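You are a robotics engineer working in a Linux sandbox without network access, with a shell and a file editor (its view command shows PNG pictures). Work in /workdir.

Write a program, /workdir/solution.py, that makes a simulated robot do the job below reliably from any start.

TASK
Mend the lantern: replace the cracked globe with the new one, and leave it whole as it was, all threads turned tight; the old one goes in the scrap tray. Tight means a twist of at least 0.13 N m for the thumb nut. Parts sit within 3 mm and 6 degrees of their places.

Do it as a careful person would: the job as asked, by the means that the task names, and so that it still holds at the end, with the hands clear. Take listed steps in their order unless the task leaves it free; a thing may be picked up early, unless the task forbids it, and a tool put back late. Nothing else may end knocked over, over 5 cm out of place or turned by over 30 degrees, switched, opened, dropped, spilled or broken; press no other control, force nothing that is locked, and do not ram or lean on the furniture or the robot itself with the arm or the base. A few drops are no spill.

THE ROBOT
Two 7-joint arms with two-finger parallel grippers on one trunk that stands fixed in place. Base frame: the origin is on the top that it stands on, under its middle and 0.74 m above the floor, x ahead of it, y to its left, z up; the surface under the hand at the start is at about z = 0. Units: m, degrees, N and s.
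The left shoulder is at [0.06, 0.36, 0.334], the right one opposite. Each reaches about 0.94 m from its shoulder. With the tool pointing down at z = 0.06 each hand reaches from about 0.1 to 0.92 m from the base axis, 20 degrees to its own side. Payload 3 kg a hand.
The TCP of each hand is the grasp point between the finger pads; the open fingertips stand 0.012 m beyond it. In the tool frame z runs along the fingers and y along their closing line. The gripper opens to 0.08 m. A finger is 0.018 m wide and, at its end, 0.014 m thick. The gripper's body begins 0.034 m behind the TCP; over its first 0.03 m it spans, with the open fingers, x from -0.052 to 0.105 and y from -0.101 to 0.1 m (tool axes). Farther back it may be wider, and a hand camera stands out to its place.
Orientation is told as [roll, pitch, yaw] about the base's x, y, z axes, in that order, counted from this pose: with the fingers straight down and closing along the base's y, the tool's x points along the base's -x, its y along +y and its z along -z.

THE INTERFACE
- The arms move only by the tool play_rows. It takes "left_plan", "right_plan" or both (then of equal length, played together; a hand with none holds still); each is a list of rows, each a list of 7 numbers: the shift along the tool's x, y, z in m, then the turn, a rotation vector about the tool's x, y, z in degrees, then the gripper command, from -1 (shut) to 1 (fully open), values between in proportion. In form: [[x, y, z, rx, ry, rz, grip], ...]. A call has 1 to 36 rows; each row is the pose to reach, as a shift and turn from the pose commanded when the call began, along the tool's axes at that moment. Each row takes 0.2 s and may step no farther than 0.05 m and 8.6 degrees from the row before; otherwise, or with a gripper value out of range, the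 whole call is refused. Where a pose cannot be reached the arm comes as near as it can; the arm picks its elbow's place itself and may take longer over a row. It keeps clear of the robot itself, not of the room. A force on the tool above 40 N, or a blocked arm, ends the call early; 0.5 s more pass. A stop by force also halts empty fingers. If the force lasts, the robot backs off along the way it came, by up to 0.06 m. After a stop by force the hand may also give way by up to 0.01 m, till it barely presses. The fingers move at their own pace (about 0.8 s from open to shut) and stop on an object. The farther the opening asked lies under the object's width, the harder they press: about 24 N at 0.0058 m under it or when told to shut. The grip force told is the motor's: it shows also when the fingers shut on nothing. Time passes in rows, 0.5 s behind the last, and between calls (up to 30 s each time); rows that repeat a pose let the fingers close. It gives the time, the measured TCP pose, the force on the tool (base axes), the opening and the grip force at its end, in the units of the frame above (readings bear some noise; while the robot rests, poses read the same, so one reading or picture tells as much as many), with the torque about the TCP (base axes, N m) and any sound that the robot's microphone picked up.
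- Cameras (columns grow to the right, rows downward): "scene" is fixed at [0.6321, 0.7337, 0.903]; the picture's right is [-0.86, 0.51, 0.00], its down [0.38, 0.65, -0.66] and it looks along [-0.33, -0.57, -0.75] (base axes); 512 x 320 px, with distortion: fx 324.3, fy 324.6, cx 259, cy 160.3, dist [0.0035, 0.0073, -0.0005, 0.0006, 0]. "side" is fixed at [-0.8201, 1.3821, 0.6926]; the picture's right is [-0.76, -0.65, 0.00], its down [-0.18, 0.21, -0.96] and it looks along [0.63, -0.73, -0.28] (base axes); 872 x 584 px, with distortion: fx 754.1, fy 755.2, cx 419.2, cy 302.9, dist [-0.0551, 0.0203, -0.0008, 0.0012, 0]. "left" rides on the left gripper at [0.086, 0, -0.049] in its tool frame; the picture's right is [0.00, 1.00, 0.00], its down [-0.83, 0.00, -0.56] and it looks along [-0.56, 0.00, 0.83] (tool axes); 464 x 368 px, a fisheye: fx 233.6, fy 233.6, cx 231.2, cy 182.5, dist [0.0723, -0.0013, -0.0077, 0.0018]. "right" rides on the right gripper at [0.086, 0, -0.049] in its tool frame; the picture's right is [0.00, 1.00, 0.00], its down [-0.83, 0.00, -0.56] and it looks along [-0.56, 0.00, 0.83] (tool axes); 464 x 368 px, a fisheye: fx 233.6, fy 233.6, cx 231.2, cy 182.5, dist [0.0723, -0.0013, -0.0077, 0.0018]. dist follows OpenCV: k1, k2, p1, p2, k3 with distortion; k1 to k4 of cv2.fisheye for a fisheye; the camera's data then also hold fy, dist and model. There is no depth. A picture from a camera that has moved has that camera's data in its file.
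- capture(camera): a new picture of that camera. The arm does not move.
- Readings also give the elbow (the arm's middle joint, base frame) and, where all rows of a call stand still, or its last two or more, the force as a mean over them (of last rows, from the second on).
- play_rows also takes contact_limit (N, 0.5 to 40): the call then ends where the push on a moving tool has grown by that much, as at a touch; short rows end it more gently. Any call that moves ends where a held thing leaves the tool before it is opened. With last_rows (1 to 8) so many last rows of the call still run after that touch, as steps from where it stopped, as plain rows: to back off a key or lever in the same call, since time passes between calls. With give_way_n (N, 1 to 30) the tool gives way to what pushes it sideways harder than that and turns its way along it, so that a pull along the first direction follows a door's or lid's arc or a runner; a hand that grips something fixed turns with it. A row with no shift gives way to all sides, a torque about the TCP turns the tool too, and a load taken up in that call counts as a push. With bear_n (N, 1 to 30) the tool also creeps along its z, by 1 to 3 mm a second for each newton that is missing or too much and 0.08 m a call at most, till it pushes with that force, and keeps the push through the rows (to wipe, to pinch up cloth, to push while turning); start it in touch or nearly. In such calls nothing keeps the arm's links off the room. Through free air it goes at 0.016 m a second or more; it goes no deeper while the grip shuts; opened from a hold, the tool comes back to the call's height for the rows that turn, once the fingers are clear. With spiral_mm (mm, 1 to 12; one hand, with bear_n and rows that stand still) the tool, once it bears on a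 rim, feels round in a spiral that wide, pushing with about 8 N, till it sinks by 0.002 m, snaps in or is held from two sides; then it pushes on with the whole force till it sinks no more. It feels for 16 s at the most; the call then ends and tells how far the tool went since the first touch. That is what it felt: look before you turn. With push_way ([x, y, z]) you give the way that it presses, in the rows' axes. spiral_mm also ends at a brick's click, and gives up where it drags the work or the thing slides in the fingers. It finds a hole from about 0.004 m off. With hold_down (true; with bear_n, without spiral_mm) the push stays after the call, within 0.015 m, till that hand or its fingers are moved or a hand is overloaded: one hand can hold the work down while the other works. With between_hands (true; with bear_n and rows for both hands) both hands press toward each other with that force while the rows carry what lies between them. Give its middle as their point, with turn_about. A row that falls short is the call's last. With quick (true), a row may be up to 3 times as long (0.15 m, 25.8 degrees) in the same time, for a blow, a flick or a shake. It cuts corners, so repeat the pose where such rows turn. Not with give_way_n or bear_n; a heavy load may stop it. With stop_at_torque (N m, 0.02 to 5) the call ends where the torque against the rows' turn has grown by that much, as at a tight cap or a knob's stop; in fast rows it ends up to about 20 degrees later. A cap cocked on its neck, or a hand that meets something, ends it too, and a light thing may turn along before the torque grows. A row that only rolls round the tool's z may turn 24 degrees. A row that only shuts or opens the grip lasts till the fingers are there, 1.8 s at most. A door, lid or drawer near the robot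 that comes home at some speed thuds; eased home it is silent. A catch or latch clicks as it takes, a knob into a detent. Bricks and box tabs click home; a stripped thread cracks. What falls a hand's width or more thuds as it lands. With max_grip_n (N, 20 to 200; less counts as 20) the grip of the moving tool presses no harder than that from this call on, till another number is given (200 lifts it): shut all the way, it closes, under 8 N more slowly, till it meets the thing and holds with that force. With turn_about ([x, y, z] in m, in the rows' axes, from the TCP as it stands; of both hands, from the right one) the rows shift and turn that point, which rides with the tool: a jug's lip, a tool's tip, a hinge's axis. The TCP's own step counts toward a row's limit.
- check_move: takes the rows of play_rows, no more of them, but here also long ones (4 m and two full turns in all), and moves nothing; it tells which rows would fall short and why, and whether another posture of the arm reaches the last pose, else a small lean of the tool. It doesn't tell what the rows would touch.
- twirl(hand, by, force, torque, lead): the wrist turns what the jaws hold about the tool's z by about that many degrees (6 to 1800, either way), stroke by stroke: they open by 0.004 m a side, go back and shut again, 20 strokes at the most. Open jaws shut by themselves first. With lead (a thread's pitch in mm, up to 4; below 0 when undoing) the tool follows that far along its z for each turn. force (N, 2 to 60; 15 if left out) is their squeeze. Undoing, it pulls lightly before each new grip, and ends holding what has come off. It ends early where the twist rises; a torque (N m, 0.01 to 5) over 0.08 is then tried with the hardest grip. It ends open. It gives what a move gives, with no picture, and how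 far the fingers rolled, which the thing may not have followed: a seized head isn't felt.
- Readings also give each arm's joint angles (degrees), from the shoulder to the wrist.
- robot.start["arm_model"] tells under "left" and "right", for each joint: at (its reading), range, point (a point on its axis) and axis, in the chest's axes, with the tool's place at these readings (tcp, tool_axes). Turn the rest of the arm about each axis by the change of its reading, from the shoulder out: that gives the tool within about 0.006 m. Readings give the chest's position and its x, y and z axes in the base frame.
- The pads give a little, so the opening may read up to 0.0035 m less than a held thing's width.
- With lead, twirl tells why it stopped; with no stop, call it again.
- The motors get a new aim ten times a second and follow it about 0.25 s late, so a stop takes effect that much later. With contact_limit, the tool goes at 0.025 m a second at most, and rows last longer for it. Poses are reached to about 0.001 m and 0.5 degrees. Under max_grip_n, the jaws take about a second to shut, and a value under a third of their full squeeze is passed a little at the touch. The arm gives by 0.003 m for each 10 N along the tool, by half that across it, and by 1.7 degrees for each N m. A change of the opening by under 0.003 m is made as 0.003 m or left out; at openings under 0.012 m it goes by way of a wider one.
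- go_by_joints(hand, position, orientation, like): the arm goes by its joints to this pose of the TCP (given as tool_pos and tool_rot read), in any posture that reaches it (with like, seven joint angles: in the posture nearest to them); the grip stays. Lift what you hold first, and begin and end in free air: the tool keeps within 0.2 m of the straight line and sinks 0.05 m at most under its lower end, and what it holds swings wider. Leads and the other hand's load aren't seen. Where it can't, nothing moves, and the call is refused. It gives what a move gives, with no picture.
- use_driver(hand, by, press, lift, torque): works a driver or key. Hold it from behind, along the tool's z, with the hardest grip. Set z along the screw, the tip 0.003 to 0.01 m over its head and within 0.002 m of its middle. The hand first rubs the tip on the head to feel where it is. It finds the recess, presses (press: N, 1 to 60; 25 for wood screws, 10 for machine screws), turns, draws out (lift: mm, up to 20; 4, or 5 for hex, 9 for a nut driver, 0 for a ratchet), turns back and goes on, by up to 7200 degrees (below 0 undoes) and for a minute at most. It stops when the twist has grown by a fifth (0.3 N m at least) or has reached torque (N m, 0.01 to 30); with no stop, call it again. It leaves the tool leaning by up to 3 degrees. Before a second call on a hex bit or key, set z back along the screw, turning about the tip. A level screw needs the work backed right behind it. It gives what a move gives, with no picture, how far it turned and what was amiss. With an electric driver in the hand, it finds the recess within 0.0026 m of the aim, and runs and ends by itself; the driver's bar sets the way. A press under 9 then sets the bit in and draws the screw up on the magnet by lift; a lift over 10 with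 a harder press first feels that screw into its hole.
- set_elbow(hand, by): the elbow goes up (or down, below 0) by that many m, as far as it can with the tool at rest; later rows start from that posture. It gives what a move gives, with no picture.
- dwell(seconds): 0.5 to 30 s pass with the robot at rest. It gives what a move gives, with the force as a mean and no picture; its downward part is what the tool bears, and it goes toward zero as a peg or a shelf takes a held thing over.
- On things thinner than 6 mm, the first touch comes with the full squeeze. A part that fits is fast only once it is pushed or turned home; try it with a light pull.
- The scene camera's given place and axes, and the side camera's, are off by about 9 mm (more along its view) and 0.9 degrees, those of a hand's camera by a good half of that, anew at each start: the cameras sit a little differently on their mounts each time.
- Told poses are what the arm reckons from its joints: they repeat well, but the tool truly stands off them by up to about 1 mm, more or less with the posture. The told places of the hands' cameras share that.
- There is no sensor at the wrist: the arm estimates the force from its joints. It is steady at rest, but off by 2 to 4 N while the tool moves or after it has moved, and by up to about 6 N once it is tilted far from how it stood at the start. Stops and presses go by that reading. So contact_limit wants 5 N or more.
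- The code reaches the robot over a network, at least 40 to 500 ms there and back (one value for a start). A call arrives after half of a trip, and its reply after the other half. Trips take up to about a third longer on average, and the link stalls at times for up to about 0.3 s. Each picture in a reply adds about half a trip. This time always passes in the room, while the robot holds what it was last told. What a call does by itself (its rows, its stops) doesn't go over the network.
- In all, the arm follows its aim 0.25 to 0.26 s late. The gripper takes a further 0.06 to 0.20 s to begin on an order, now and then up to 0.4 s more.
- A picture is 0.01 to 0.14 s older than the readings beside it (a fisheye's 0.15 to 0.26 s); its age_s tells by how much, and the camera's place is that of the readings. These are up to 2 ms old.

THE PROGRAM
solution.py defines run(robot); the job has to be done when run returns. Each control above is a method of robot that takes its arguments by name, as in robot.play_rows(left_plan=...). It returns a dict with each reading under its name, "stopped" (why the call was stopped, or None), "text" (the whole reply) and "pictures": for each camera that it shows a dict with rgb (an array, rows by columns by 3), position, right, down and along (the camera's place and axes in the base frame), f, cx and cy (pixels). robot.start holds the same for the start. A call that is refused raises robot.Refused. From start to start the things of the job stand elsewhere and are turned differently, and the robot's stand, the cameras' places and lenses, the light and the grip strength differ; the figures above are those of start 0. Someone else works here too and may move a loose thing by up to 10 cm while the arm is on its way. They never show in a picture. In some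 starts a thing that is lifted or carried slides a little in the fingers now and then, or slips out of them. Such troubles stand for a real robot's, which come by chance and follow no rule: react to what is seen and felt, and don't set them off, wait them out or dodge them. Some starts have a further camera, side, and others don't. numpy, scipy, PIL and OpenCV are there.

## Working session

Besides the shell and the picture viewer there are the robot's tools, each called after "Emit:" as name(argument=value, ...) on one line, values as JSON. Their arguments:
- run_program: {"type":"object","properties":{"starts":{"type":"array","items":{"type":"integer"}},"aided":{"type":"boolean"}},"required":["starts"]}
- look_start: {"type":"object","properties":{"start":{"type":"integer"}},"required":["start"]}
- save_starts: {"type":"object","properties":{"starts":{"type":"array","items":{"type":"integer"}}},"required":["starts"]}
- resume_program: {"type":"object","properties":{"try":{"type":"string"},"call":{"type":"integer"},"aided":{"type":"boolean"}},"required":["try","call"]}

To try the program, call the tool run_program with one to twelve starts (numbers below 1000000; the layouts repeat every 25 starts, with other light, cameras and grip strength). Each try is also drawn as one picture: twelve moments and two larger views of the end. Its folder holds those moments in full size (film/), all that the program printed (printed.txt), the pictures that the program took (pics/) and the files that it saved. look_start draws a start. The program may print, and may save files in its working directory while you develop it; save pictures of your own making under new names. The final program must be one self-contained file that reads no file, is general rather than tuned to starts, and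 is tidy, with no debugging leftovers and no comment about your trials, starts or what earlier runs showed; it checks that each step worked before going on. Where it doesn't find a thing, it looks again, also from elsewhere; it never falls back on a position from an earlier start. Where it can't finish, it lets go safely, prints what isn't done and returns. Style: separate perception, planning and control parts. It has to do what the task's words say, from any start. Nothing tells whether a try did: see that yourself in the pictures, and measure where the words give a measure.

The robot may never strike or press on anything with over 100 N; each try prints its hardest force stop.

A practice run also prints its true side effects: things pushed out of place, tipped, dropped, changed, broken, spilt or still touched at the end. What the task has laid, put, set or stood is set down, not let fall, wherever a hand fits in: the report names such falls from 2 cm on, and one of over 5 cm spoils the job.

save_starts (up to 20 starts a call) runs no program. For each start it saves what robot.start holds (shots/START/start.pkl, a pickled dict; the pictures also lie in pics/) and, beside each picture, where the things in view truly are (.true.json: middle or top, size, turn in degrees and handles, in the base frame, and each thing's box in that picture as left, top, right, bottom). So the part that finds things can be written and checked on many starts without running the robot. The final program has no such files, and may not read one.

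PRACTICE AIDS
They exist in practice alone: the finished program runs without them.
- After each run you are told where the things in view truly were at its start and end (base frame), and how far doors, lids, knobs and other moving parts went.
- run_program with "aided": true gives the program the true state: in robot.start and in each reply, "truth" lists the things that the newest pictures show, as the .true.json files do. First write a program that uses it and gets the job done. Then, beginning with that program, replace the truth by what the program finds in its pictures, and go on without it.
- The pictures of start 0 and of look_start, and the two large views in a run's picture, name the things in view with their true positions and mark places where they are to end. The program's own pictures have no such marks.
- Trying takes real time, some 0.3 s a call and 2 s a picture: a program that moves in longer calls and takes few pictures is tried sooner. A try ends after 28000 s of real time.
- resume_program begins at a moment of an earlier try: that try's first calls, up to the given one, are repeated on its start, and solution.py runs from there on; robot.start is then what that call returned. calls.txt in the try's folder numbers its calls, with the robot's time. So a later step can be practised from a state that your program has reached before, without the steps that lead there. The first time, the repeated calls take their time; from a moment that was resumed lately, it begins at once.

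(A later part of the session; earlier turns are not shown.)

```bash
cd /workdir; cat src/50_control.py; cat src/33_sight.py; cat src/00_head.py
```

```text
# ---------------------------------------------------------------- control

class Arm:
    """One arm of the robot: its readings, and moves in the base frame."""

    def __init__(self, robot, hand):
        self.robot, self.hand = robot, hand
        self.grip, self.tilt = 1., 0.
        self.read(robot.start)
        self.aim = self.point, self.axes

    def read(self, reply):
        self.point = np.array(reply[self.hand + '_tool_pos'])
        self.axes = Rotation.from_euler('xyz', reply[self.hand + '_tool_rot'], degrees=True).as_matrix() @ FINGERS_DOWN
        self.joints = np.array(reply[self.hand + '_joint angles'])
        self.force = np.array(reply[self.hand + '_contact_force'])
        self.torque = np.array(reply[self.hand + '_torque'])
        self.opening = reply[self.hand + '_opening']
        self.stopped = reply.get('stopped') or ('out of reach' in reply['text'] and 'the pose is out of reach')

    @property
    def heading(self):
        return heading_of(self.aim[1])

    def call(self, control, aim=None, **arguments):
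        """Use one of the robot's controls. aim is the pose that it should end at, if that is known."""
        try:
            reply = getattr(self.robot, control)(**arguments)
        except self.robot.Refused as refusal:
            raise Trouble(f'{control} was refused: {refusal}') from None
        self.read(reply)
        arrived = (aim and not self.stopped and np.linalg.norm(aim[0] - self.point) < 0.006
                   and np.linalg.norm(aim[1] - self.axes) < 0.04)
        self.aim = aim if arrived else (self.point, self.axes)
        if control == 'go_by_joints' or abs(tilt_of(self.aim[1]) - self.tilt) > 4:
            self.tilt = tilt_of(self.aim[1])
        return reply

    def play(self, poses, **options):
        """Go through these poses, one a row. Tells whether all were played."""
        for first in range(0, len(poses), 36):
            (origin, axes), some = self.aim, poses[first:first + 36]
            rows = [[*(axes.T @ (point - origin)), *Rotation.from_matrix(axes.T @ turned).as_rotvec(degrees=True), self.grip]
                    for point, turned in some]
            self.call('play_rows', some[-1], **{self.hand + '_plan': np.round(rows, 6).tolist()}, **options)
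            if self.stopped:
                return False
        return True

    def path(self, stops, step):
        """Poses along straight lines through the stops. Each is a point with the turn and the pitch up to there."""
        poses = [self.aim]
        for *point, turn, pitch in stops:
            origin, axes = poses[-1]
            self.tilt += pitch
            lean = Rotation.from_matrix(tool_axes(heading_of(axes), self.tilt) @ axes.T)
            count = int(max(np.linalg.norm(point - origin) / step, np.hypot(turn, np.degrees(lean.magnitude())) / 8)) + 1
            if len(stops) == 1 or count > 1 or turn or np.linalg.norm(point - origin) > 0.001:
                poses += [(origin + share * (point - origin),
                           (Rotation.from_euler('z', share * turn, degrees=True) * lean ** share).as_matrix() @ axes)
                          for share in np.arange(1, count + 1) / count]
        return poses[1:]

    def line(self, point, turn=0., step=0.03):
        return self.path([(*point, turn, 0)], step)

    def move_through(self, stops, step=0.04):
        """Move through free air."""
        if not self.play(self.path(stops, step)) or np.linalg.norm(self.point - stops[-1][:3]) > 0.006:
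            raise Trouble(f'the {self.hand} hand did not get there: {self.stopped}')

    def move(self, point, turn=0., step=0.03):
        self.move_through([(*point, turn, 0)], step)

    def feel(self, point, step, limit):
        """Move slowly till a touch. Tells whether the point was reached."""
        return self.play(self.line(point, step=step), contact_limit=limit)

    def settle(self, point):
        """Take out what the joints' friction leaves between the aim and the tool."""
        for _ in range(2):
            if np.linalg.norm(point - self.point) > 0.0005:
                self.play(self.line(self.aim[0] + point - self.point))

        letting_go = self.grip == -1 and opening > 0
        self.grip = float(np.clip(opening / 0.04 - 1, -1, 1))
        self.play([self.aim])
        if letting_go:
            self.aim = self.point, self.aim[1]

    def shut_on(self, part, grasp):
        width = grasp.width or part.width
        self.set_grip(OPEN * (grasp.ajar < width))
        if self.stopped or abs(self.opening - width) > 0.003:
            raise Trouble(f'the fingers did not get the {part.name}: they are {self.opening:.3f} m apart')

    def open_to(self, opening):
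        if abs(self.opening - opening) > 0.003:
            self.set_grip(opening)

    def withdraw(self, opening):
        """Let go with this opening, and go up into free air."""
        self.open_to(opening)
        if self.point[2] < ENTRY_HEIGHT - 0.005:
            self.feel(entry_point(self.aim[0] + LOOK_RISE * UP), 0.005, 15)
        self.open_to(OPEN)

    def go(self, postures):
        """Go through these postures by the joints, in steps so short that the arm keeps to the straight way."""
        for start, goal in zip([self.joints] + postures, postures):
            count = int(np.ceil(np.abs(goal - start).max() / 40 - 0.02))
            for share in np.arange(1, count + 1) / max(count, 1):
                joints = start + share * (goal - start)
                point, axes = tool_pose(self.hand, joints)
                angles = Rotation.from_matrix(axes @ FINGERS_DOWN).as_euler('xyz', degrees=True)
                self.call('go_by_joints', (point, axes), hand=self.hand, position=point.tolist(),
                          orientation=angles.tolist(), like=joints.tolist())
                astray = np.linalg.norm(np.subtract(*arm_balls(self.hand, [joints, self.joints])[0][:, 9:]), axis=1).max()
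                if self.stopped or astray > 0.06:
                    raise Trouble(f'the {self.hand} arm did not get to its posture: {self.stopped}')

    def roll(self, turn):
        """Turn the upright tool on the spot, in long steps."""
        point, axes = self.aim
        turns = np.linspace(0, turn, int(abs(turn) / 22) + 2)[1:]
        if not self.play([(point, axes @ Rotation.from_euler('z', -angle, degrees=True).as_matrix()) for angle in turns]):
            raise Trouble(f'the {self.hand} hand could not turn: {self.stopped}')

    def seek_hole(self):
        """Bear down lightly and feel round till the held part sinks."""
        self.play([self.aim] * 3, bear_n=7, spiral_mm=5, push_way=(self.aim[1].T @ -UP).tolist())

    def capture(self):
        """A picture from the hand's camera, taken once the arm is at rest."""
        time.sleep(0.3)
        return self.robot.capture(camera=self.hand)['pictures'][self.hand]


# ---------------------------------------------------------------- perception: finding things

FOUND = {'fine': 0.35, 'coarse': 0.27}    # least match of a stack, from near and from afar
SHOWN = {NUT: 0.22, HOOD: 0.35, GUARD: 0.3, REFLECTOR: 0.36, NEW_GLOBE: 0.2, OLD_GLOBE: 0.25}    # and of its uppermost part
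RESTS = {NUT: 0.33, HOOD: 0.35, GUARD: 0.28, REFLECTOR: 0.38, NEW_GLOBE: 0.35, OLD_GLOBE: 0.4}    # and of one that has fallen
HOLD_SPREAD = np.array([0.002, 0.002, 0.008, 0.12])   # of a held part: ahead, aside, up, lean in radians


def apart(places, others):
    """Which of the places are not taken by the other things, which are listed with their feet."""
    free = np.ones(len(places), bool)
    for thing, foot in others:
        free &= (np.linalg.norm((places - foot)[:, :2], axis=1) > thing.radius + 0.01) | (thing is TRAY)
    return free


def covered(views, area, before=1.):
    """Places in this area of the map where something may have come to stand, since the views show less bare table.

    before is the share of views that showed each cell bare.
    """
    bare, seen = colour_votes(views, 'table', map_points())
    area = area & ndimage.binary_dilation(before * seen - bare > np.maximum(0.3 * before * seen, 0.7), iterations=2)
    places = grid(0.9, 0.005) + [0.3, 0, 0]
    return places[map_lookup(np.float32(area), places) > 0.5]


class Sight:
    """Finds things in the pictures of the hands' cameras. A stack gives the feet of things that stand on one spot."""

    def __init__(self, pictures):
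        """pictures holds, for each hand, some pictures of the table that were taken with open fingers."""
        self.mounts = {hand: find_mount(some) for hand, some in pictures.items()}
        self.hues = {hand: usual_hue([View(picture, self.mounts[hand], OPEN) for picture in some])
                     for hand, some in pictures.items()}

    def view(self, hand, picture, opening=OPEN):
        view = View(picture, self.mounts[hand], opening)
        view.sort_colours(self.hues[hand])
        return view

    @staticmethod
    def find(views, stack, shifts, others=(), grain='fine'):
        """The shift, near one of those given, at which the views show the stack; or None.

        others lists things with their feet, where the stack cannot be.
        """
        shifts = shifts[apart(next(iter(stack.values())) + shifts, others)]
        best, least = None, FOUND[grain] - 0.05 * (GUARD in stack and HOOD not in stack and LANTERN in stack)
        for start in best_guesses(partial(match, views, stack, grain='coarse'), shifts, 0.04 if grain == 'fine' else 0.1)[:4]:
            shift = climb(lambda moves: match(views, stack, moves, grain) - 0.01 * np.square((moves - start)[:, 2] / 0.002),
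                          start, [0.002, 0.002, 0.001], 8, 80)
            score = match(views, stack, shift[None], grain)[0]
            if score > least:
                best, least = shift, score
        return best

    def search(self, views, stack, area, others):
        """The level shift that takes a stack from the origin to where it stands in this area of the map; or None."""
        shift = self.find(views, stack, covered(views, area), others, 'coarse')
        return None if shift is None else shift * LEVEL

    @staticmethod
    def find_fallen(views, part, places, lean, grain):
        """Ways in which the part may rest near these places, with about this lean.

        Each is given as its match and its pose: the place under the part's middle, the heading and lean of its axis.
        """
        def score(poses, grain=grain):
            middles = poses[:, :3] + part.middle(poses[:, 4])[:, None] * UP
            moves = np.column_stack([middles, Rotation.from_euler('ZY', poses[:, 3:], degrees=True).as_rotvec()])
            return match(views, {part: -part.height / 2 * UP}, moves, grain)

        if not len(places):
            return []
        headings = np.arange(0., 180 if lean == 90 else 360, 10 if lean > 45 else 45) if lean % 180 else [0.]
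        guesses = np.concatenate([np.pad(places, ((0, 0), (0, 2))) + [0, 0, 0, heading, lean] for heading in headings])
        spread, found = np.array([0.003, 0.003, 0.001, 5 if lean > 45 else 20, 2 if lean % 180 else 0.1]), []
        for start in best_guesses(partial(score, grain='coarse'), guesses, 0.08)[:8]:
            pose = climb(lambda poses: score(poses) - 0.003 * np.square((poses - start) / spread)[:, [2, 4]].sum(1),
                         start, spread, 8, 100)
            found.append((score(pose[None])[0] / (1.6 if lean == 90 and grain == 'fine' else 1), pose))
        return found

    @staticmethod
    def shows(view, stack, part):
        """Whether this part of the stack is there."""
        return match([view], stack, np.zeros((1, 3)), 'fine', part)[0] > SHOWN[part]

    def raised(self, view, stack):
        """Whether the stack has been lifted off the table."""
        shift = self.find([view], stack, np.concatenate([grid(0.004, 0.002) + height * UP for height in (0, 0.006, 0.012)]))
        return shift is not None and shift[2] > 0.005

    @staticmethod
    def hold(view, stack):
        """How a stack sits in the fingers: its shift from these feet, and its lean about the tool's y."""
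        aside = view.tool_axes[:, 1]
        basis = np.zeros((4, 6))
        basis[:3, :3], basis[3, 3:] = (np.cross(UP, aside), aside, UP), aside * (NUT not in stack)

        def score(values, grain='fine'):
            moves = values @ basis + np.pad(view.tcp, (0, 3))
            return match([view], shifted(stack, -view.tcp), moves, grain) - 0.01 * np.square(values / HOLD_SPREAD).sum(1)

        ticks = [-0.003, 0, 0.003], [0.], np.arange(-0.02, 0.005, 0.002), np.radians(np.arange(-18, 19, 6))
        values = np.stack(np.meshgrid(*ticks), -1).reshape(-1, 4)
        starts = np.zeros(4), values[score(values, 'coarse').argmax()]
        values = max((climb(score, start, [0.0012, 0.001, 0.0015, 0.04], 10, 120) for start in starts),
                     key=lambda values: score(values[None])[0])
        return (values @ basis)[:3], np.degrees(values[3]) * (NUT not in stack)


"""Mend the lantern: take it apart, change the globe, scrap the old one, put it together again.

The file has five parts: what is known of the things, the arms' kinematics, perception,
planning and control. The job itself is at the end. Units are m, degrees, N and s.
"""
import time
from contextlib import suppress
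from copy import copy
from dataclasses import dataclass, replace
from functools import partial

import cv2
import numpy as np
from scipy import ndimage
from scipy.spatial.transform import Rotation

HANDS = ('left', 'right')
UP = np.array([0., 0., 1.])
LEVEL = np.array([1., 1., 0.])    # takes the height out of a shift
OPEN = 0.08                       # the fingers' full opening


class Trouble(Exception):
    """A step did not work out."""
```

```bash
cd /workdir; ls runs | tail -20; cat dev/watch.py
```

```text
044_start133
045_start0
046_start0
047_start0
048_start0
049_start0
050_start4
051_start6
052_start202
052_start203
052_start204
052_start205
052_start206
052_start209
052_start210
052_start211
052_start212
052_start213
052_start214
052_start219
# dev harness: the real program, with a log that compares its estimates with the truth (when aided)
import pickle,builtins,traceback
SPY=None
def print(*a,echo=None):
    t=' '.join(map(str,a))
    with open('log.txt','a') as f: builtins.print(f'{SPY.calls:4d} {SPY.last["time_s"]:6.0f}',t,file=f)
    if (echo or echo is None and (t.startswith('  ') and not t.startswith('   ') or t.startswith(('Not done','The lantern')))) and t!=SPY.said: SPY.said=t; builtins.print(SPY.calls,t[:120 if t[0]=='N' else 900])
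NAMES={'thumb nut':'thumb nut','hood':'lantern hood','guard':'wire guard','reflector':'lantern reflector','new globe':'new globe','cracked globe':'cracked globe','lantern':'lantern base','rod':'lantern base','tray':'scrap tray'}
class Spy:
    def __init__(s,robot):
        s.r=robot; s.Refused=robot.Refused; s.start=s.last=robot.start; s.truth={}; s.seen=set(); s.n=s.calls=0; s.job=None; s.file=s.said=''; s.note(robot.start)
    def note(s,rep):
        t=rep.get('truth')
        if t:
            t=t['things'] if isinstance(t,dict) else t; s.seen={x['name'] for x in t}
            for x in t: s.truth[x['name']]=x
            if 'lamp scrap' in s.truth: s.truth['scrap tray']=dict(centre=s.truth['lamp scrap']['top'])
    def __getattr__(s,name):
        def f(**kw):
            s.calls+=1; rep=getattr(s.r,name)(**kw); s.note(rep)
            if rep.get('stopped'): print('      [stop]',name,rep['stopped'][:110])
            if rep.get('heard'): print('      [heard]',rep['heard'])
            if name=='capture':
                c=kw['camera']; s.n+=1; fs=[x.name for x in traceback.extract_stack()]; H=s.job.handler
                tag=next((t for t,k in(('survey','look_round'),('seek','look_down'),('held','right_load'),('lift','draw_off'),('left','leave'),('look','approach'),('stroke','wind_up'),('base','close_in')) if k in fs),'x')
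                s.file=f'p{s.n:03d}_{c[0]}_{tag}'; pic=rep['pictures'][c]; cv2.imwrite(s.file+'.png',pic['rgb'][:,:,::-1])
                meta=dict(feet={k.name:v for k,v in H.world.feet.items()},part=H.load and H.load.part.name,load=H.load and {k.name:v+H.load.foot() for k,v in H.load.stack.items()})
                pickle.dump(dict(pic={k:v for k,v in pic.items() if k!='rgb'},truth=dict(s.truth),seen=s.seen,hand=c,meta=meta,read={k:v for k,v in s.last.items() if k not in('pictures','truth','text','arm_model')}),open(s.file+'.pkl','wb'))
                for p,g in H.world.feet.items():
                    f=true_foot(p); t=s.truth.get(NAMES[p.name],{})
                    if f is not None and NAMES[p.name] in s.seen and p is not ROD and (np.linalg.norm(f-g)>(.012 if p is TRAY else .007) or t.get('tilt',0)>2): print('      [truth]',s.file,p.name,'off',mm(f-g),'tilt',t.get('tilt'))
            else: s.last=rep
            return rep
        return f
def mm(v): return (np.asarray(v)*1e3).round(1).tolist()
def true_foot(part):
    t=SPY.truth.get(NAMES[part.name])
    if t is None: return None
    c=np.array(t['centre'],float)
    if part is TRAY: return c*LEVEL
    if part in(LANTERN,ROD):
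        a=np.radians(t['yaw']); return np.array([c[0]-.003*np.cos(a),c[1]-.003*np.sin(a),0])
    return c-part.height/2*UP
def wrap(cls,name,after,before=None):
    old=getattr(cls,name)
    def new(s,*a,**k):
        b=before and before(s,*a,**k); r=old(s,*a,**k); after(s,r,b,*a,**k); return r
    setattr(cls,name,new)
def yaws():
    T=SPY.truth
    return f"base {T['lantern base']['yaw']} nut {T['thumb nut']['yaw']} rel {(T['thumb nut']['yaw']-T['lantern base']['yaw'])%360} z {T['thumb nut']['centre'][2]}" if 'thumb nut' in T and 'lantern base' in T else ''
_find=Sight.find
def find(views,stack,shifts,others=(),grain='fine'):
    r=_find(views,stack,shifts,others,grain); p=min(stack,key=lambda p:stack[p][2]); f=true_foot(p); top=max(stack,key=lambda q:stack[q][2]+q.height*(q is not ROD))
    print('      find',SPY.file,p.name,len(stack),*(['NONE'] if r is None else ['shift',mm(r),'q',match(views,stack,r[None],grain)[0].round(2),'top',match(views,stack,r[None],grain,top)[0].round(2),'err',f is not None and mm((stack[p]+r-f)[:2])])); return r
Sight.find=staticmethod(find)
_hold=Sight.hold
def hold(view,stack):
    r=_hold(view,stack); p=next(iter(stack)); f=true_foot(p)
    print('      hold',SPY.file,p.name,mm(r[0]),'lean',round(r[1],1),'true',f is not None and (mm(f-stack[p]),SPY.truth[NAMES[p.name]]['tilt'])); return r
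Sight.hold=staticmethod(hold)
wrap(Handler,'approach',lambda *a:0,lambda s,part,plan:print('    ',plan.hand,'tilt',plan.grasp.tilt,'hd',plan.heading,'goal',plan.goal is not None and plan.goal.round(2),'merit',round(plan.merit,1)))
wrap(Handler,'sink',lambda s,r,b,goal,meeting:print('      sink gap',mm(r),'off',mm(s.load.foot()-goal),'force',s.load.arm.force))
wrap(Handler,'carry',lambda *a:0,lambda s,way:print('     carry high',way['high'],'turn',way['turn'],'goal',way['goal'].round(3)))
wrap(Handler,'recover',lambda s,r,b:print('     recovered; missing',[p.name for p in s.missing],'load',s.load and s.load.part.name))
import sys
wrap(Handler,'recover',lambda *a:0,lambda s:sys.exc_info()[0] not in (None,Trouble) and print('CRASH',traceback.format_exc()[-700:],echo=True))
def dump_way(s,r,b,goals,turns):
    if r is None and len(goals):
        a=s.load.arm; W=s.world; n=lambda d:{k.name:v for k,v in d.items()}
        pickle.dump(dict(field=W.field.astype('f2'),feet=n(W.feet),lying=n(W.lying),cramped=n(W.cramped),hand=a.hand,joints=a.joints,aim=a.aim,tilt=a.tilt,part=s.load.part.name,foot=s.load.foot(),goals=goals,grasp=repr(s.load.grasp)),open(f'way{SPY.calls}.pk','wb'))
wrap(Handler,'way_on',dump_way)
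wrap(Arm,'shut_on',lambda s,r,b,part,grasp:part is not NUT and print('      shut',part.name,mm(s.opening)))
wrap(Arm,'seek_hole',lambda s,r,b:print('      seek_hole',mm(s.point-b),SPY.last['text'][:0]),lambda s:s.point)
_fallen=Sight.find_fallen
def find_fallen(views,part,places,leans,grain):
    r=sorted(_fallen(views,part,places,leans,grain),key=lambda e:-e[0]); t=SPY.truth.get(NAMES[part.name],{})
    print('      fallen',SPY.file,part.name,grain,len(views),*[f'{q:.2f} {p[:3].round(3).tolist()} {p[3:].round().tolist()}' for q,p in r[:1+(grain!='fine')]],'true',t.get('centre'),t.get('tilt')); return r
Sight.find_fallen=staticmethod(find_fallen)
wrap(Thread,'stroke',lambda s,r,b,turn,pressed=False:print('      stroke',round(turn),'undone',round(s.undone),'twist',round(r,2),'before:',yaws()))
wrap(Thread,'undo',lambda s,r,b:print('    undone',round(s.undone),yaws()))
wrap(Thread,'tighten',lambda s,r,b:print('    tight',round(s.undone),'from',b,'to',yaws(),echo=bool(SPY.truth)),lambda s:yaws())
wrap(Job,'look_over',lambda s,r,b:print('    spots',{p.name:f[:2].round(2).tolist() for p,f in s.spots.items()}))
def run(robot):
    global SPY
    SPY=Spy(robot); SPY.job=Job(SPY)
    try: SPY.job.run()
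    except Exception: print('CRASH',traceback.format_exc()[-900:],echo=True)
```

```bash
cd /workdir; for s in 202 206 214; do echo == $s; awk '/put on the thumb nut/{f=1} f' runs/052_start$s/log.txt | cut -c1-170 | head -24; done
```

```text
== 202
 547   1057 put on the thumb nut
 550   1063       find p089_l_base lantern 6 shift [0.2, -0.1, -0.7] q 0.64 top 0.73 err [-0.6, -3.0]
 551   1065      left tilt 0 hd 60.0 goal [ 0.34 -0.23  0.18] merit 1.5
 554   1069       find p090_l_look thumb nut 1 shift [-0.0, -1.3, 1.0] q 0.61 top 0.61 err [-0.6, -1.1]
 556   1072       find p091_l_look thumb nut 1 shift [1.4, 1.3, 2.1] q 0.76 top 0.76 err [0.9, 0.2]
 561   1081      carry high False turn 30.0 goal [ 0.34  -0.23   0.184]
 568   1091       [stop] play_rows stopped in row 13 (left hand): the force on the tool changed by as much as was asked; the commanded pose now l
 568   1095       sink gap -1.4 off [0.2, 0.1, -1.4] force [0.7 0.5 1.4]
 571   1098       [truth] p092_l_left thumb nut off [0.2, 0.1, 0.5] tilt 21
 571   1098       find p092_l_left lantern 7 shift [0.3, 0.1, 0.3] q 0.58 top 0.36 err [-0.3, -2.9]
 576   1109 The lantern is mended.
 576   1109   END {'thumb ': 21}
== 206
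 480    888 put on the thumb nut
 483    894       find p077_r_base lantern 6 shift [-0.3, 0.2, 0.9] q 0.73 top 0.79 err [-1.1, 0.5]
 484    897      right tilt 0 hd 285.0 goal [0.25 0.14 0.18] merit 3.7
 486    899       find p078_r_look thumb nut 1 shift [2.7, 1.3, 0.1] q 0.8 top 0.8 err [0.3, 0.9]
 488    901       find p079_r_look thumb nut 1 shift [0.2, -1.4, 3.0] q 0.61 top 0.61 err [0.4, -0.5]
 492    909      carry high False turn 45.0 goal [0.252 0.144 0.184]
 497    918       [stop] play_rows stopped in row 13 (right hand): the force on the tool changed by as much as was asked; the commanded pose now 
 497    921       sink gap 0.1 off [-1.6, 1.4, 0.1] force [-3.  -1.5  0.8]
 500    924       [truth] p080_r_left thumb nut off [-3.4, 0.9, 0.5] tilt 33
 500    924       find p080_r_left lantern 7 shift [0.4, -0.1, 1.6] q 0.56 top 0.21 err [-0.6, 0.4]
 500    924   the thumb nut is not to be seen
 500    924      recovered; missing ['thumb nut'] load None
 500    924 look for the thumb nut
 502    926       [truth] p081_r_seek thumb nut off [-3.8, 1.0, 0.5] tilt 33
 505    931       [truth] p082_r_seek thumb nut off [-3.8, 1.0, 0.5] tilt 33
 505    931       find p082_r_seek lantern 7 shift [0.1, -0.1, 1.6] q 0.55 top 0.19 err [-0.5, 0.3]
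 505    931       fallen p082_r_seek thumb nut fine 2 0.07 [0.207, 0.175, 0.001] [206.0, -0.0] true [0.249, 0.145, 0.194] 33
 505    931       fallen p082_r_seek thumb nut fine 2 0.10 [0.19, 0.166, 0.001] [18.0, 180.0] true [0.249, 0.145, 0.194] 33
 508    936       [truth] p083_r_survey thumb nut off [-3.9, 1.1, 0.5] tilt 33
 512    943       [truth] p084_r_survey thumb nut off [-3.9, 1.1, 0.5] tilt 33
 515    947       [truth] p085_r_survey thumb nut off [-3.9, 1.1, 0.5] tilt 33
 519    952       [truth] p086_r_survey thumb nut off [-3.9, 1.1, 0.5] tilt 33
 524    962       [truth] p087_l_survey thumb nut off [-3.9, 1.1, 0.5] tilt 33
 527    966       [truth] p088_l_survey thumb nut off [-3.9, 1.1, 0.5] tilt 33
== 214
 432    768 put on the thumb nut
 434    772       find p070_r_base lantern 6 shift [-0.3, 0.3, 1.1] q 0.68 top 0.73 err [-1.2, 0.8]
 435    774      right tilt 0 hd 255.0 goal [0.12 0.15 0.18] merit 4.3
 437    776       find p071_r_look thumb nut 1 shift [0.3, 1.8, 0.4] q 0.82 top 0.82 err [-0.7, 1.2]
 439    778       find p072_r_look thumb nut 1 shift [0.1, -1.6, 2.7] q 0.71 top 0.71 err [-0.6, -0.3]
 444    786      carry high False turn 60.0 goal [0.12  0.148 0.184]
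 449    794       [stop] play_rows stopped in row 9 (right hand): the force on the tool changed by as much as was asked; the commanded pose now l
 449    797       sink gap 2.9 off [-0.1, 1.0, 2.9] force [1.  2.7 0.9]
 452    799       [truth] p073_r_left thumb nut off [-1.8, 1.2, 1.5] tilt 28
 452    799       find p073_r_left lantern 7 shift [-0.4, -0.4, 1.1] q 0.56 top 0.15 err [-1.5, 0.4]
 452    799   the thumb nut is not to be seen
 452    799      recovered; missing ['thumb nut'] load None
 452    799 look for the thumb nut
 454    802       [truth] p074_r_seek thumb nut off [-1.5, 1.6, 1.5] tilt 28
 458    807       [truth] p075_r_seek thumb nut off [-1.5, 1.6, 1.5] tilt 28
 458    807       find p075_r_seek lantern 7 shift [-0.0, 0.1, 1.0] q 0.56 top 0.14 err [-1.6, 0.5]
 458    807       fallen p075_r_seek thumb nut fine 2 0.21 [0.076, 0.173, -0.0] [82.0, -0.0] true [0.118, 0.149, 0.195] 28
 458    807       fallen p075_r_seek thumb nut fine 2 0.18 [0.076, 0.171, -0.0] [17.0, 180.0] true [0.118, 0.149, 0.195] 28
 461    812       [truth] p076_r_survey thumb nut off [-1.4, 1.5, 1.5] tilt 28
 464    816       [truth] p077_r_survey thumb nut off [-1.4, 1.5, 1.5] tilt 28
 467    820       [truth] p078_r_survey thumb nut off [-1.4, 1.5, 1.5] tilt 28
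 470    824       [truth] p079_r_survey thumb nut off [-1.4, 1.5, 1.5] tilt 28
 475    832       [truth] p080_l_survey thumb nut off [-1.4, 1.5, 1.5] tilt 28
 478    837       [truth] p081_l_survey thumb nut off [-1.4, 1.5, 1.5] tilt 28
```

```bash
cd /workdir; for d in runs/052_start* runs/044_start*; do echo -n "$d: "; awk '/put on the thumb nut/{f=1} f' $d/log.txt | grep -E "sink gap|find" | cut -c13-200 | sed -e 's/find p[0-9]*_//' | tail -n +1 | awk '{printf "%s | ", $0} /sink gap/{getline; print; exit}' | sed -e 's/force \[[^]]*\]//' -e 's/, /,/g' | cut -c1-420; done
```

```text
runs/052_start202:       l_base lantern 6 shift [0.2,-0.1,-0.7] q 0.64 top 0.73 err [-0.6,-3.0] |       l_look thumb nut 1 shift [-0.0,-1.3,1.0] q 0.61 top 0.61 err [-0.6,-1.1] |       l_look thumb nut 1 shift [1.4,1.3,2.1] q 0.76 top 0.76 err [0.9,0.2] |       sink gap -1.4 off [0.2,0.1,-1.4]  |       l_left lantern 7 shift [0.3,0.1,0.3] q 0.58 top 0.36 err [-0.3,-2.9]
runs/052_start203:       r_base lantern 6 shift [-0.1,0.1,0.2] q 0.74 top 0.8 err [-2.1,0.2] |       r_look thumb nut 1 shift [-1.0,-0.1,0.7] q 0.54 top 0.54 err [-3.3,-0.1] |       r_look thumb nut 1 shift [0.9,0.4,1.6] q 0.69 top 0.69 err [-2.4,0.3] |       sink gap 4.9 off [0.3,-0.2,4.9]  |       sink gap -1.1 off [0.7,-1.6,-1.1] force [0.5 0.4 1.3]
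runs/052_start204:       r_base lantern 6 shift [0.3,0.2,-0.6] q 0.69 top 0.76 err [0.8,0.2] |       r_look thumb nut 1 shift [-2.1,1.7,0.5] q 0.8 top 0.8 err [-0.6,1.5] |       r_base lantern 6 shift [0.2,0.1,-0.1] q 0.64 top 0.69 err [1.0,0.3] |       r_look thumb nut 1 shift [0.1,-0.7,1.8] q 0.72 top 0.72 err [-0.5,0.8] |       r_look thumb nut 1 shift [0.3,0.8,2.0] q 0.78 top 0.78 err [-0.3,1.6] |       sink gap 4.6 off [-0.6,0.3,4
runs/052_start205:       r_base lantern 6 shift [-0.1,0.5,-0.5] q 0.69 top 0.75 err [0.4,-1.2] |       r_look thumb nut 1 shift [-1.5,-0.2,1.0] q 0.77 top 0.77 err [1.1,-0.9] |       r_look thumb nut 1 shift [1.2,-0.7,1.8] q 0.57 top 0.57 err [2.3,-1.6] |       sink gap 4.4 off [0.5,0.0,4.4]  |       sink gap 0.3 off [-1.3,5.0,0.3] force [-0.7 -1.5  2.2]
runs/052_start206:       r_base lantern 6 shift [-0.3,0.2,0.9] q 0.73 top 0.79 err [-1.1,0.5] |       r_look thumb nut 1 shift [2.7,1.3,0.1] q 0.8 top 0.8 err [0.3,0.9] |       r_look thumb nut 1 shift [0.2,-1.4,3.0] q 0.61 top 0.61 err [0.4,-0.5] |       sink gap 0.1 off [-1.6,1.4,0.1]  |       r_left lantern 7 shift [0.4,-0.1,1.6] q 0.56 top 0.21 err [-0.6,0.4]
runs/052_start209: runs/052_start210:       r_base lantern 6 shift [0.2,-0.0,0.2] q 0.73 top 0.78 err [0.8,1.2] |       r_look thumb nut 1 shift [-0.3,1.3,0.6] q 0.79 top 0.79 err [1.5,2.0] |       r_look thumb nut 1 shift [0.2,-1.2,1.9] q 0.7 top 0.7 err [1.7,0.8] |       sink gap 5.7 off [0.1,-0.4,5.7]  |       sink gap 0.4 off [-0.4,-2.0,0.4] force [-1.9 -1.5  1.6]
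runs/052_start211:       l_base lantern 6 shift [0.2,-0.5,-0.5] q 0.69 top 0.79 err [-0.1,-0.1] |       l_look thumb nut 1 shift [-1.3,-0.9,0.7] q 0.54 top 0.54 err [0.1,0.1] |       l_look thumb nut 1 shift [0.0,0.9,1.9] q 0.83 top 0.83 err [0.1,1.0] |       sink gap 4.7 off [-0.1,-0.0,4.7]  |       sink gap -0.1 off [-0.8,5.1,-0.1] force [ 2.4 -2.1 -0.3]
runs/052_start212:       r_base lantern 6 shift [0.0,-0.3,-0.3] q 0.7 top 0.74 err [-0.8,1.8] |       r_look thumb nut 1 shift [-0.1,-0.2,0.0] q 0.88 top 0.88 err [-0.6,1.5] |       r_look thumb nut 1 shift [0.3,-0.7,1.3] q 0.59 top 0.59 err [-0.4,0.8] |       sink gap 4.6 off [0.5,-0.2,4.6]  |       sink gap -0.6 off [-3.0,2.7,-0.6] force [ 3.3 -0.7  1. ]
runs/052_start213:       r_base lantern 6 shift [0.1,0.3,-0.0] q 0.74 top 0.79 err [0.6,2.3] |       r_look thumb nut 1 shift [-0.9,0.4,0.6] q 0.8 top 0.8 err [1.4,1.8] |       r_look thumb nut 1 shift [0.7,-1.1,1.9] q 0.57 top 0.57 err [2.2,0.7] |       sink gap 6.6 off [-0.2,0.9,6.6]  |       sink gap 0.1 off [-1.0,-2.7,0.1] force [ 0.5 -2.9  2.6]
runs/052_start214:       r_base lantern 6 shift [-0.3,0.3,1.1] q 0.68 top 0.73 err [-1.2,0.8] |       r_look thumb nut 1 shift [0.3,1.8,0.4] q 0.82 top 0.82 err [-0.7,1.2] |       r_look thumb nut 1 shift [0.1,-1.6,2.7] q 0.71 top 0.71 err [-0.6,-0.3] |       sink gap 2.9 off [-0.1,1.0,2.9]  |       r_left lantern 7 shift [-0.4,-0.4,1.1] q 0.56 top 0.15 err [-1.5,0.4]
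runs/052_start219:       r_look thumb nut 1 shift [2.7,-0.1,1.3] q 0.71 top 0.71 err [2.5,-0.1] |       r_look thumb nut 1 shift [-0.4,-2.5,-0.3] q 0.52 top 0.52 err [2.1,-2.6] |       r_look thumb nut 1 shift [-1.2,-1.3,0.9] q 0.8 top 0.8 err [1.7,0.8] |       r_look thumb nut 1 shift [-0.2,-2.8,1.0] q 0.57 top 0.57 err [1.5,-2.0] |       sink gap 0.5 off [0.1,0.1,0.5]  |       r_left thumb nut 1 shift [0.7,-6.1,0.1] q 0.4 top 0.4 err
runs/044_start115:       r_base lantern 6 shift [0.1,0.1,-0.8] q 0.67 top 0.73 err [0.7,-1.2] |       r_look thumb nut 1 shift [-0.1,1.3,0.5] q 0.76 top 0.76 err [1.5,-1.6] |       r_look thumb nut 1 shift [-0.9,0.2,-1.0] q 0.64 top 0.64 err [0.6,-1.4] |       sink gap -0.4 off [-0.3,-0.4,-0.4]  |       r_left lantern 7 shift [-0.1,-0.5,-0.7] q 0.71 top 0.64 err [0.6,-1.7]
runs/044_start116:       l_base lantern 6 shift [0.4,0.5,-0.2] q 0.7 top 0.77 err [0.7,-1.0] |       l_look thumb nut 1 shift [0.5,1.2,1.2] q 0.65 top 0.65 err [0.3,-0.5] |       l_look thumb nut 1 shift [1.0,-0.2,1.8] q 0.74 top 0.74 err [1.3,-0.7] |       sink gap -0.5 off [-0.3,-0.2,-0.5]  |       l_left lantern 7 shift [-0.7,-0.2,-0.1] q 0.69 top 0.6 err [-0.0,-1.2]
runs/044_start117:       r_base lantern 6 shift [0.5,0.0,0.1] q 0.7 top 0.78 err [0.6,1.6] |       r_look thumb nut 1 shift [-0.1,1.3,-0.1] q 0.81 top 0.81 err [1.5,0.6] |       r_look thumb nut 1 shift [-0.3,0.0,0.1] q 0.66 top 0.66 err [1.2,0.6] |       sink gap 5.0 off [-0.5,-0.1,5.0]  |       sink gap -0.3 off [-0.2,-0.8,-0.3] force [2.9 1.5 0.6]
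runs/044_start118:       r_base lantern 6 shift [0.3,0.7,-0.8] q 0.71 top 0.76 err [-0.1,2.3] |       r_look thumb nut 1 shift [-0.6,1.4,0.1] q 0.79 top 0.79 err [0.5,1.3] |       r_look thumb nut 1 shift [0.4,-1.3,2.2] q 0.63 top 0.63 err [0.9,-0.0] |       sink gap 5.6 off [-0.1,-0.3,5.6]  |       sink gap -0.3 off [0.5,-1.8,-0.3] force [ 1.2 -0.1  0.8]
runs/044_start119:       r_base lantern 6 shift [0.2,-0.3,-0.6] q 0.69 top 0.73 err [1.7,1.3] |       r_look thumb nut 1 shift [-0.2,1.0,0.1] q 0.84 top 0.84 err [1.5,1.3] |       r_look thumb nut 1 shift [-0.1,-1.1,1.8] q 0.71 top 0.71 err [1.4,0.2] |       sink gap 5.4 off [-0.4,0.3,5.4]  |       sink gap 0.1 off [-1.3,-1.2,0.1] force [ 1.6 -0.2  0.8]
runs/044_start120:       l_base lantern 6 shift [-0.1,-0.2,-0.8] q 0.7 top 0.76 err [0.4,-0.2] |       l_look thumb nut 1 shift [-0.4,-0.3,0.9] q 0.65 top 0.65 err [0.9,1.6] |       l_look thumb nut 1 shift [0.2,0.1,1.0] q 0.76 top 0.76 err [1.0,1.7] |       sink gap 5.5 off [0.4,0.2,5.5]  |       sink gap 0.2 off [1.6,0.2,0.2] force [ 0.4  0.1 -0.5]
runs/044_start121:       l_base lantern 6 shift [-0.7,0.1,-1.2] q 0.7 top 0.75 err [-1.5,-0.3] |       l_look thumb nut 1 shift [-0.2,0.8,0.9] q 0.62 top 0.62 err [1.1,2.2] |       l_look thumb nut 1 shift [0.7,-0.8,1.5] q 0.78 top 0.78 err [1.8,1.4] |       sink gap 6.5 off [-0.5,-0.9,6.5]  |       sink gap 0.0 off [3.1,0.7,0.0] force [-0.9  0.3  1. ]
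runs/044_start122:       r_base lantern 6 shift [0.5,-0.5,0.2] q 0.73 top 0.8 err [1.8,-0.4] |       r_look thumb nut 1 shift [-0.6,0.9,0.3] q 0.77 top 0.77 err [1.0,0.4] |       r_look thumb nut 1 shift [0.3,0.0,1.8] q 0.59 top 0.59 err [1.2,0.5] |       sink gap 6.5 off [-0.1,0.6,6.5]  |       sink gap 0.5 off [-2.1,-0.0,0.5] force [-1.7  1.2  0.9]
runs/044_start123: runs/044_start124:       r_base lantern 6 shift [0.6,0.0,-0.1] q 0.69 top 0.77 err [1.8,0.3] |       r_look thumb nut 1 shift [0.5,1.1,0.1] q 0.79 top 0.79 err [2.0,0.1] |       r_look thumb nut 1 shift [-1.3,-1.0,1.0] q 0.41 top 0.41 err [0.7,-0.8] |       sink gap 6.6 off [0.7,1.0,6.6]  |       sink gap 0.5 off [0.6,-0.3,0.5] force [-1.5 -1.6 -0.7]
runs/044_start126:       r_base lantern 6 shift [-0.6,0.2,0.1] q 0.7 top 0.75 err [-1.5,-0.0] |       r_look thumb nut 1 shift [-0.1,0.7,-0.2] q 0.9 top 0.9 err [-1.1,0.1] |       r_look thumb nut 1 shift [1.3,-0.6,2.1] q 0.66 top 0.66 err [0.2,-0.5] |       sink gap 0.5 off [0.0,0.5,0.5]  |       r_left lantern 7 shift [-0.1,-0.5,0.2] q 0.69 top 0.64 err [-0.6,-0.6]
runs/044_start133:       r_base lantern 6 shift [-0.5,0.2,0.2] q 0.71 top 0.75 err [1.0,2.3] |       r_look thumb nut 1 shift [-0.2,0.5,0.2] q 0.9 top 0.9 err [1.6,2.6] |       r_look thumb nut 1 shift [-0.2,-1.5,3.0] q 0.55 top 0.55 err [1.4,1.1] |       sink gap -1.1 off [0.1,-0.6,-1.1]  |       r_left lantern 7 shift [0.9,-0.7,0.6] q 0.71 top 0.63 err [0.8,1.6]
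```

```bash
cd /workdir; cat dev/z.py | head -40; cd dev; python3 z.py 4 40 ../runs/052_start202/p092:nut ../runs/052_start206/p080:nut ../runs/052_start214/p073:nut ../runs/052_start211/p0:nut 2>&1 | tail -3; ls ../runs/052_start211 | tail -8
```

```text
# z.py k R run/pNNN:name ... -> crops around the true place of a part
from data import *
k,R=int(sys.argv[1]),int(sys.argv[2]); ims=[]
for a in sys.argv[3:]:
    f,n=a.split(':'); d=load(glob.glob(f'/workdir/runs/{f}*.pkl')[0]); v=view(d)
    t=next(x for m,x in d['truth'].items() if n in m and 'box' not in m and 'centre' in x); c=np.int32(v.pixels(np.array([t['centre']]))[0]); c=np.clip(c,0,[463,367])
    im=cv2.copyMakeBorder(d['pic']['rgb'][:,:,::-1],R,R,R,R,0)[c[1]:c[1]+2*R,c[0]:c[0]+2*R]
    im=cv2.resize(im,None,fx=k,fy=k,interpolation=cv2.INTER_CUBIC); cv2.putText(im,f"{f[4:]} {t['tilt']}",(3,14),0,.45,(255,255,0),1); ims.append(im)
C=4; ims+=[0*ims[0]]*(-len(ims)%C); cv2.imwrite('/workdir/pics/m.png',np.vstack([np.hstack(ims[i:i+C]) for i in range(0,len(ims),C)]))
p101_l_look.png
p102_l_held.pkl
p102_l_held.png
p103_l_left.pkl
p103_l_left.png
pics
printed.txt
solution.py
```

```bash
cd /workdir/dev; python3 z.py 4 40 052_start202/p092:nut 052_start206/p080:nut 052_start214/p073:nut 052_start211/p103:nut 052_start211/p102:nut 052_start206/p081:nut 052_start206/p082:nut 052_start214/p074:nut 2>&1 | tail -3
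```

```text
(no output)
```

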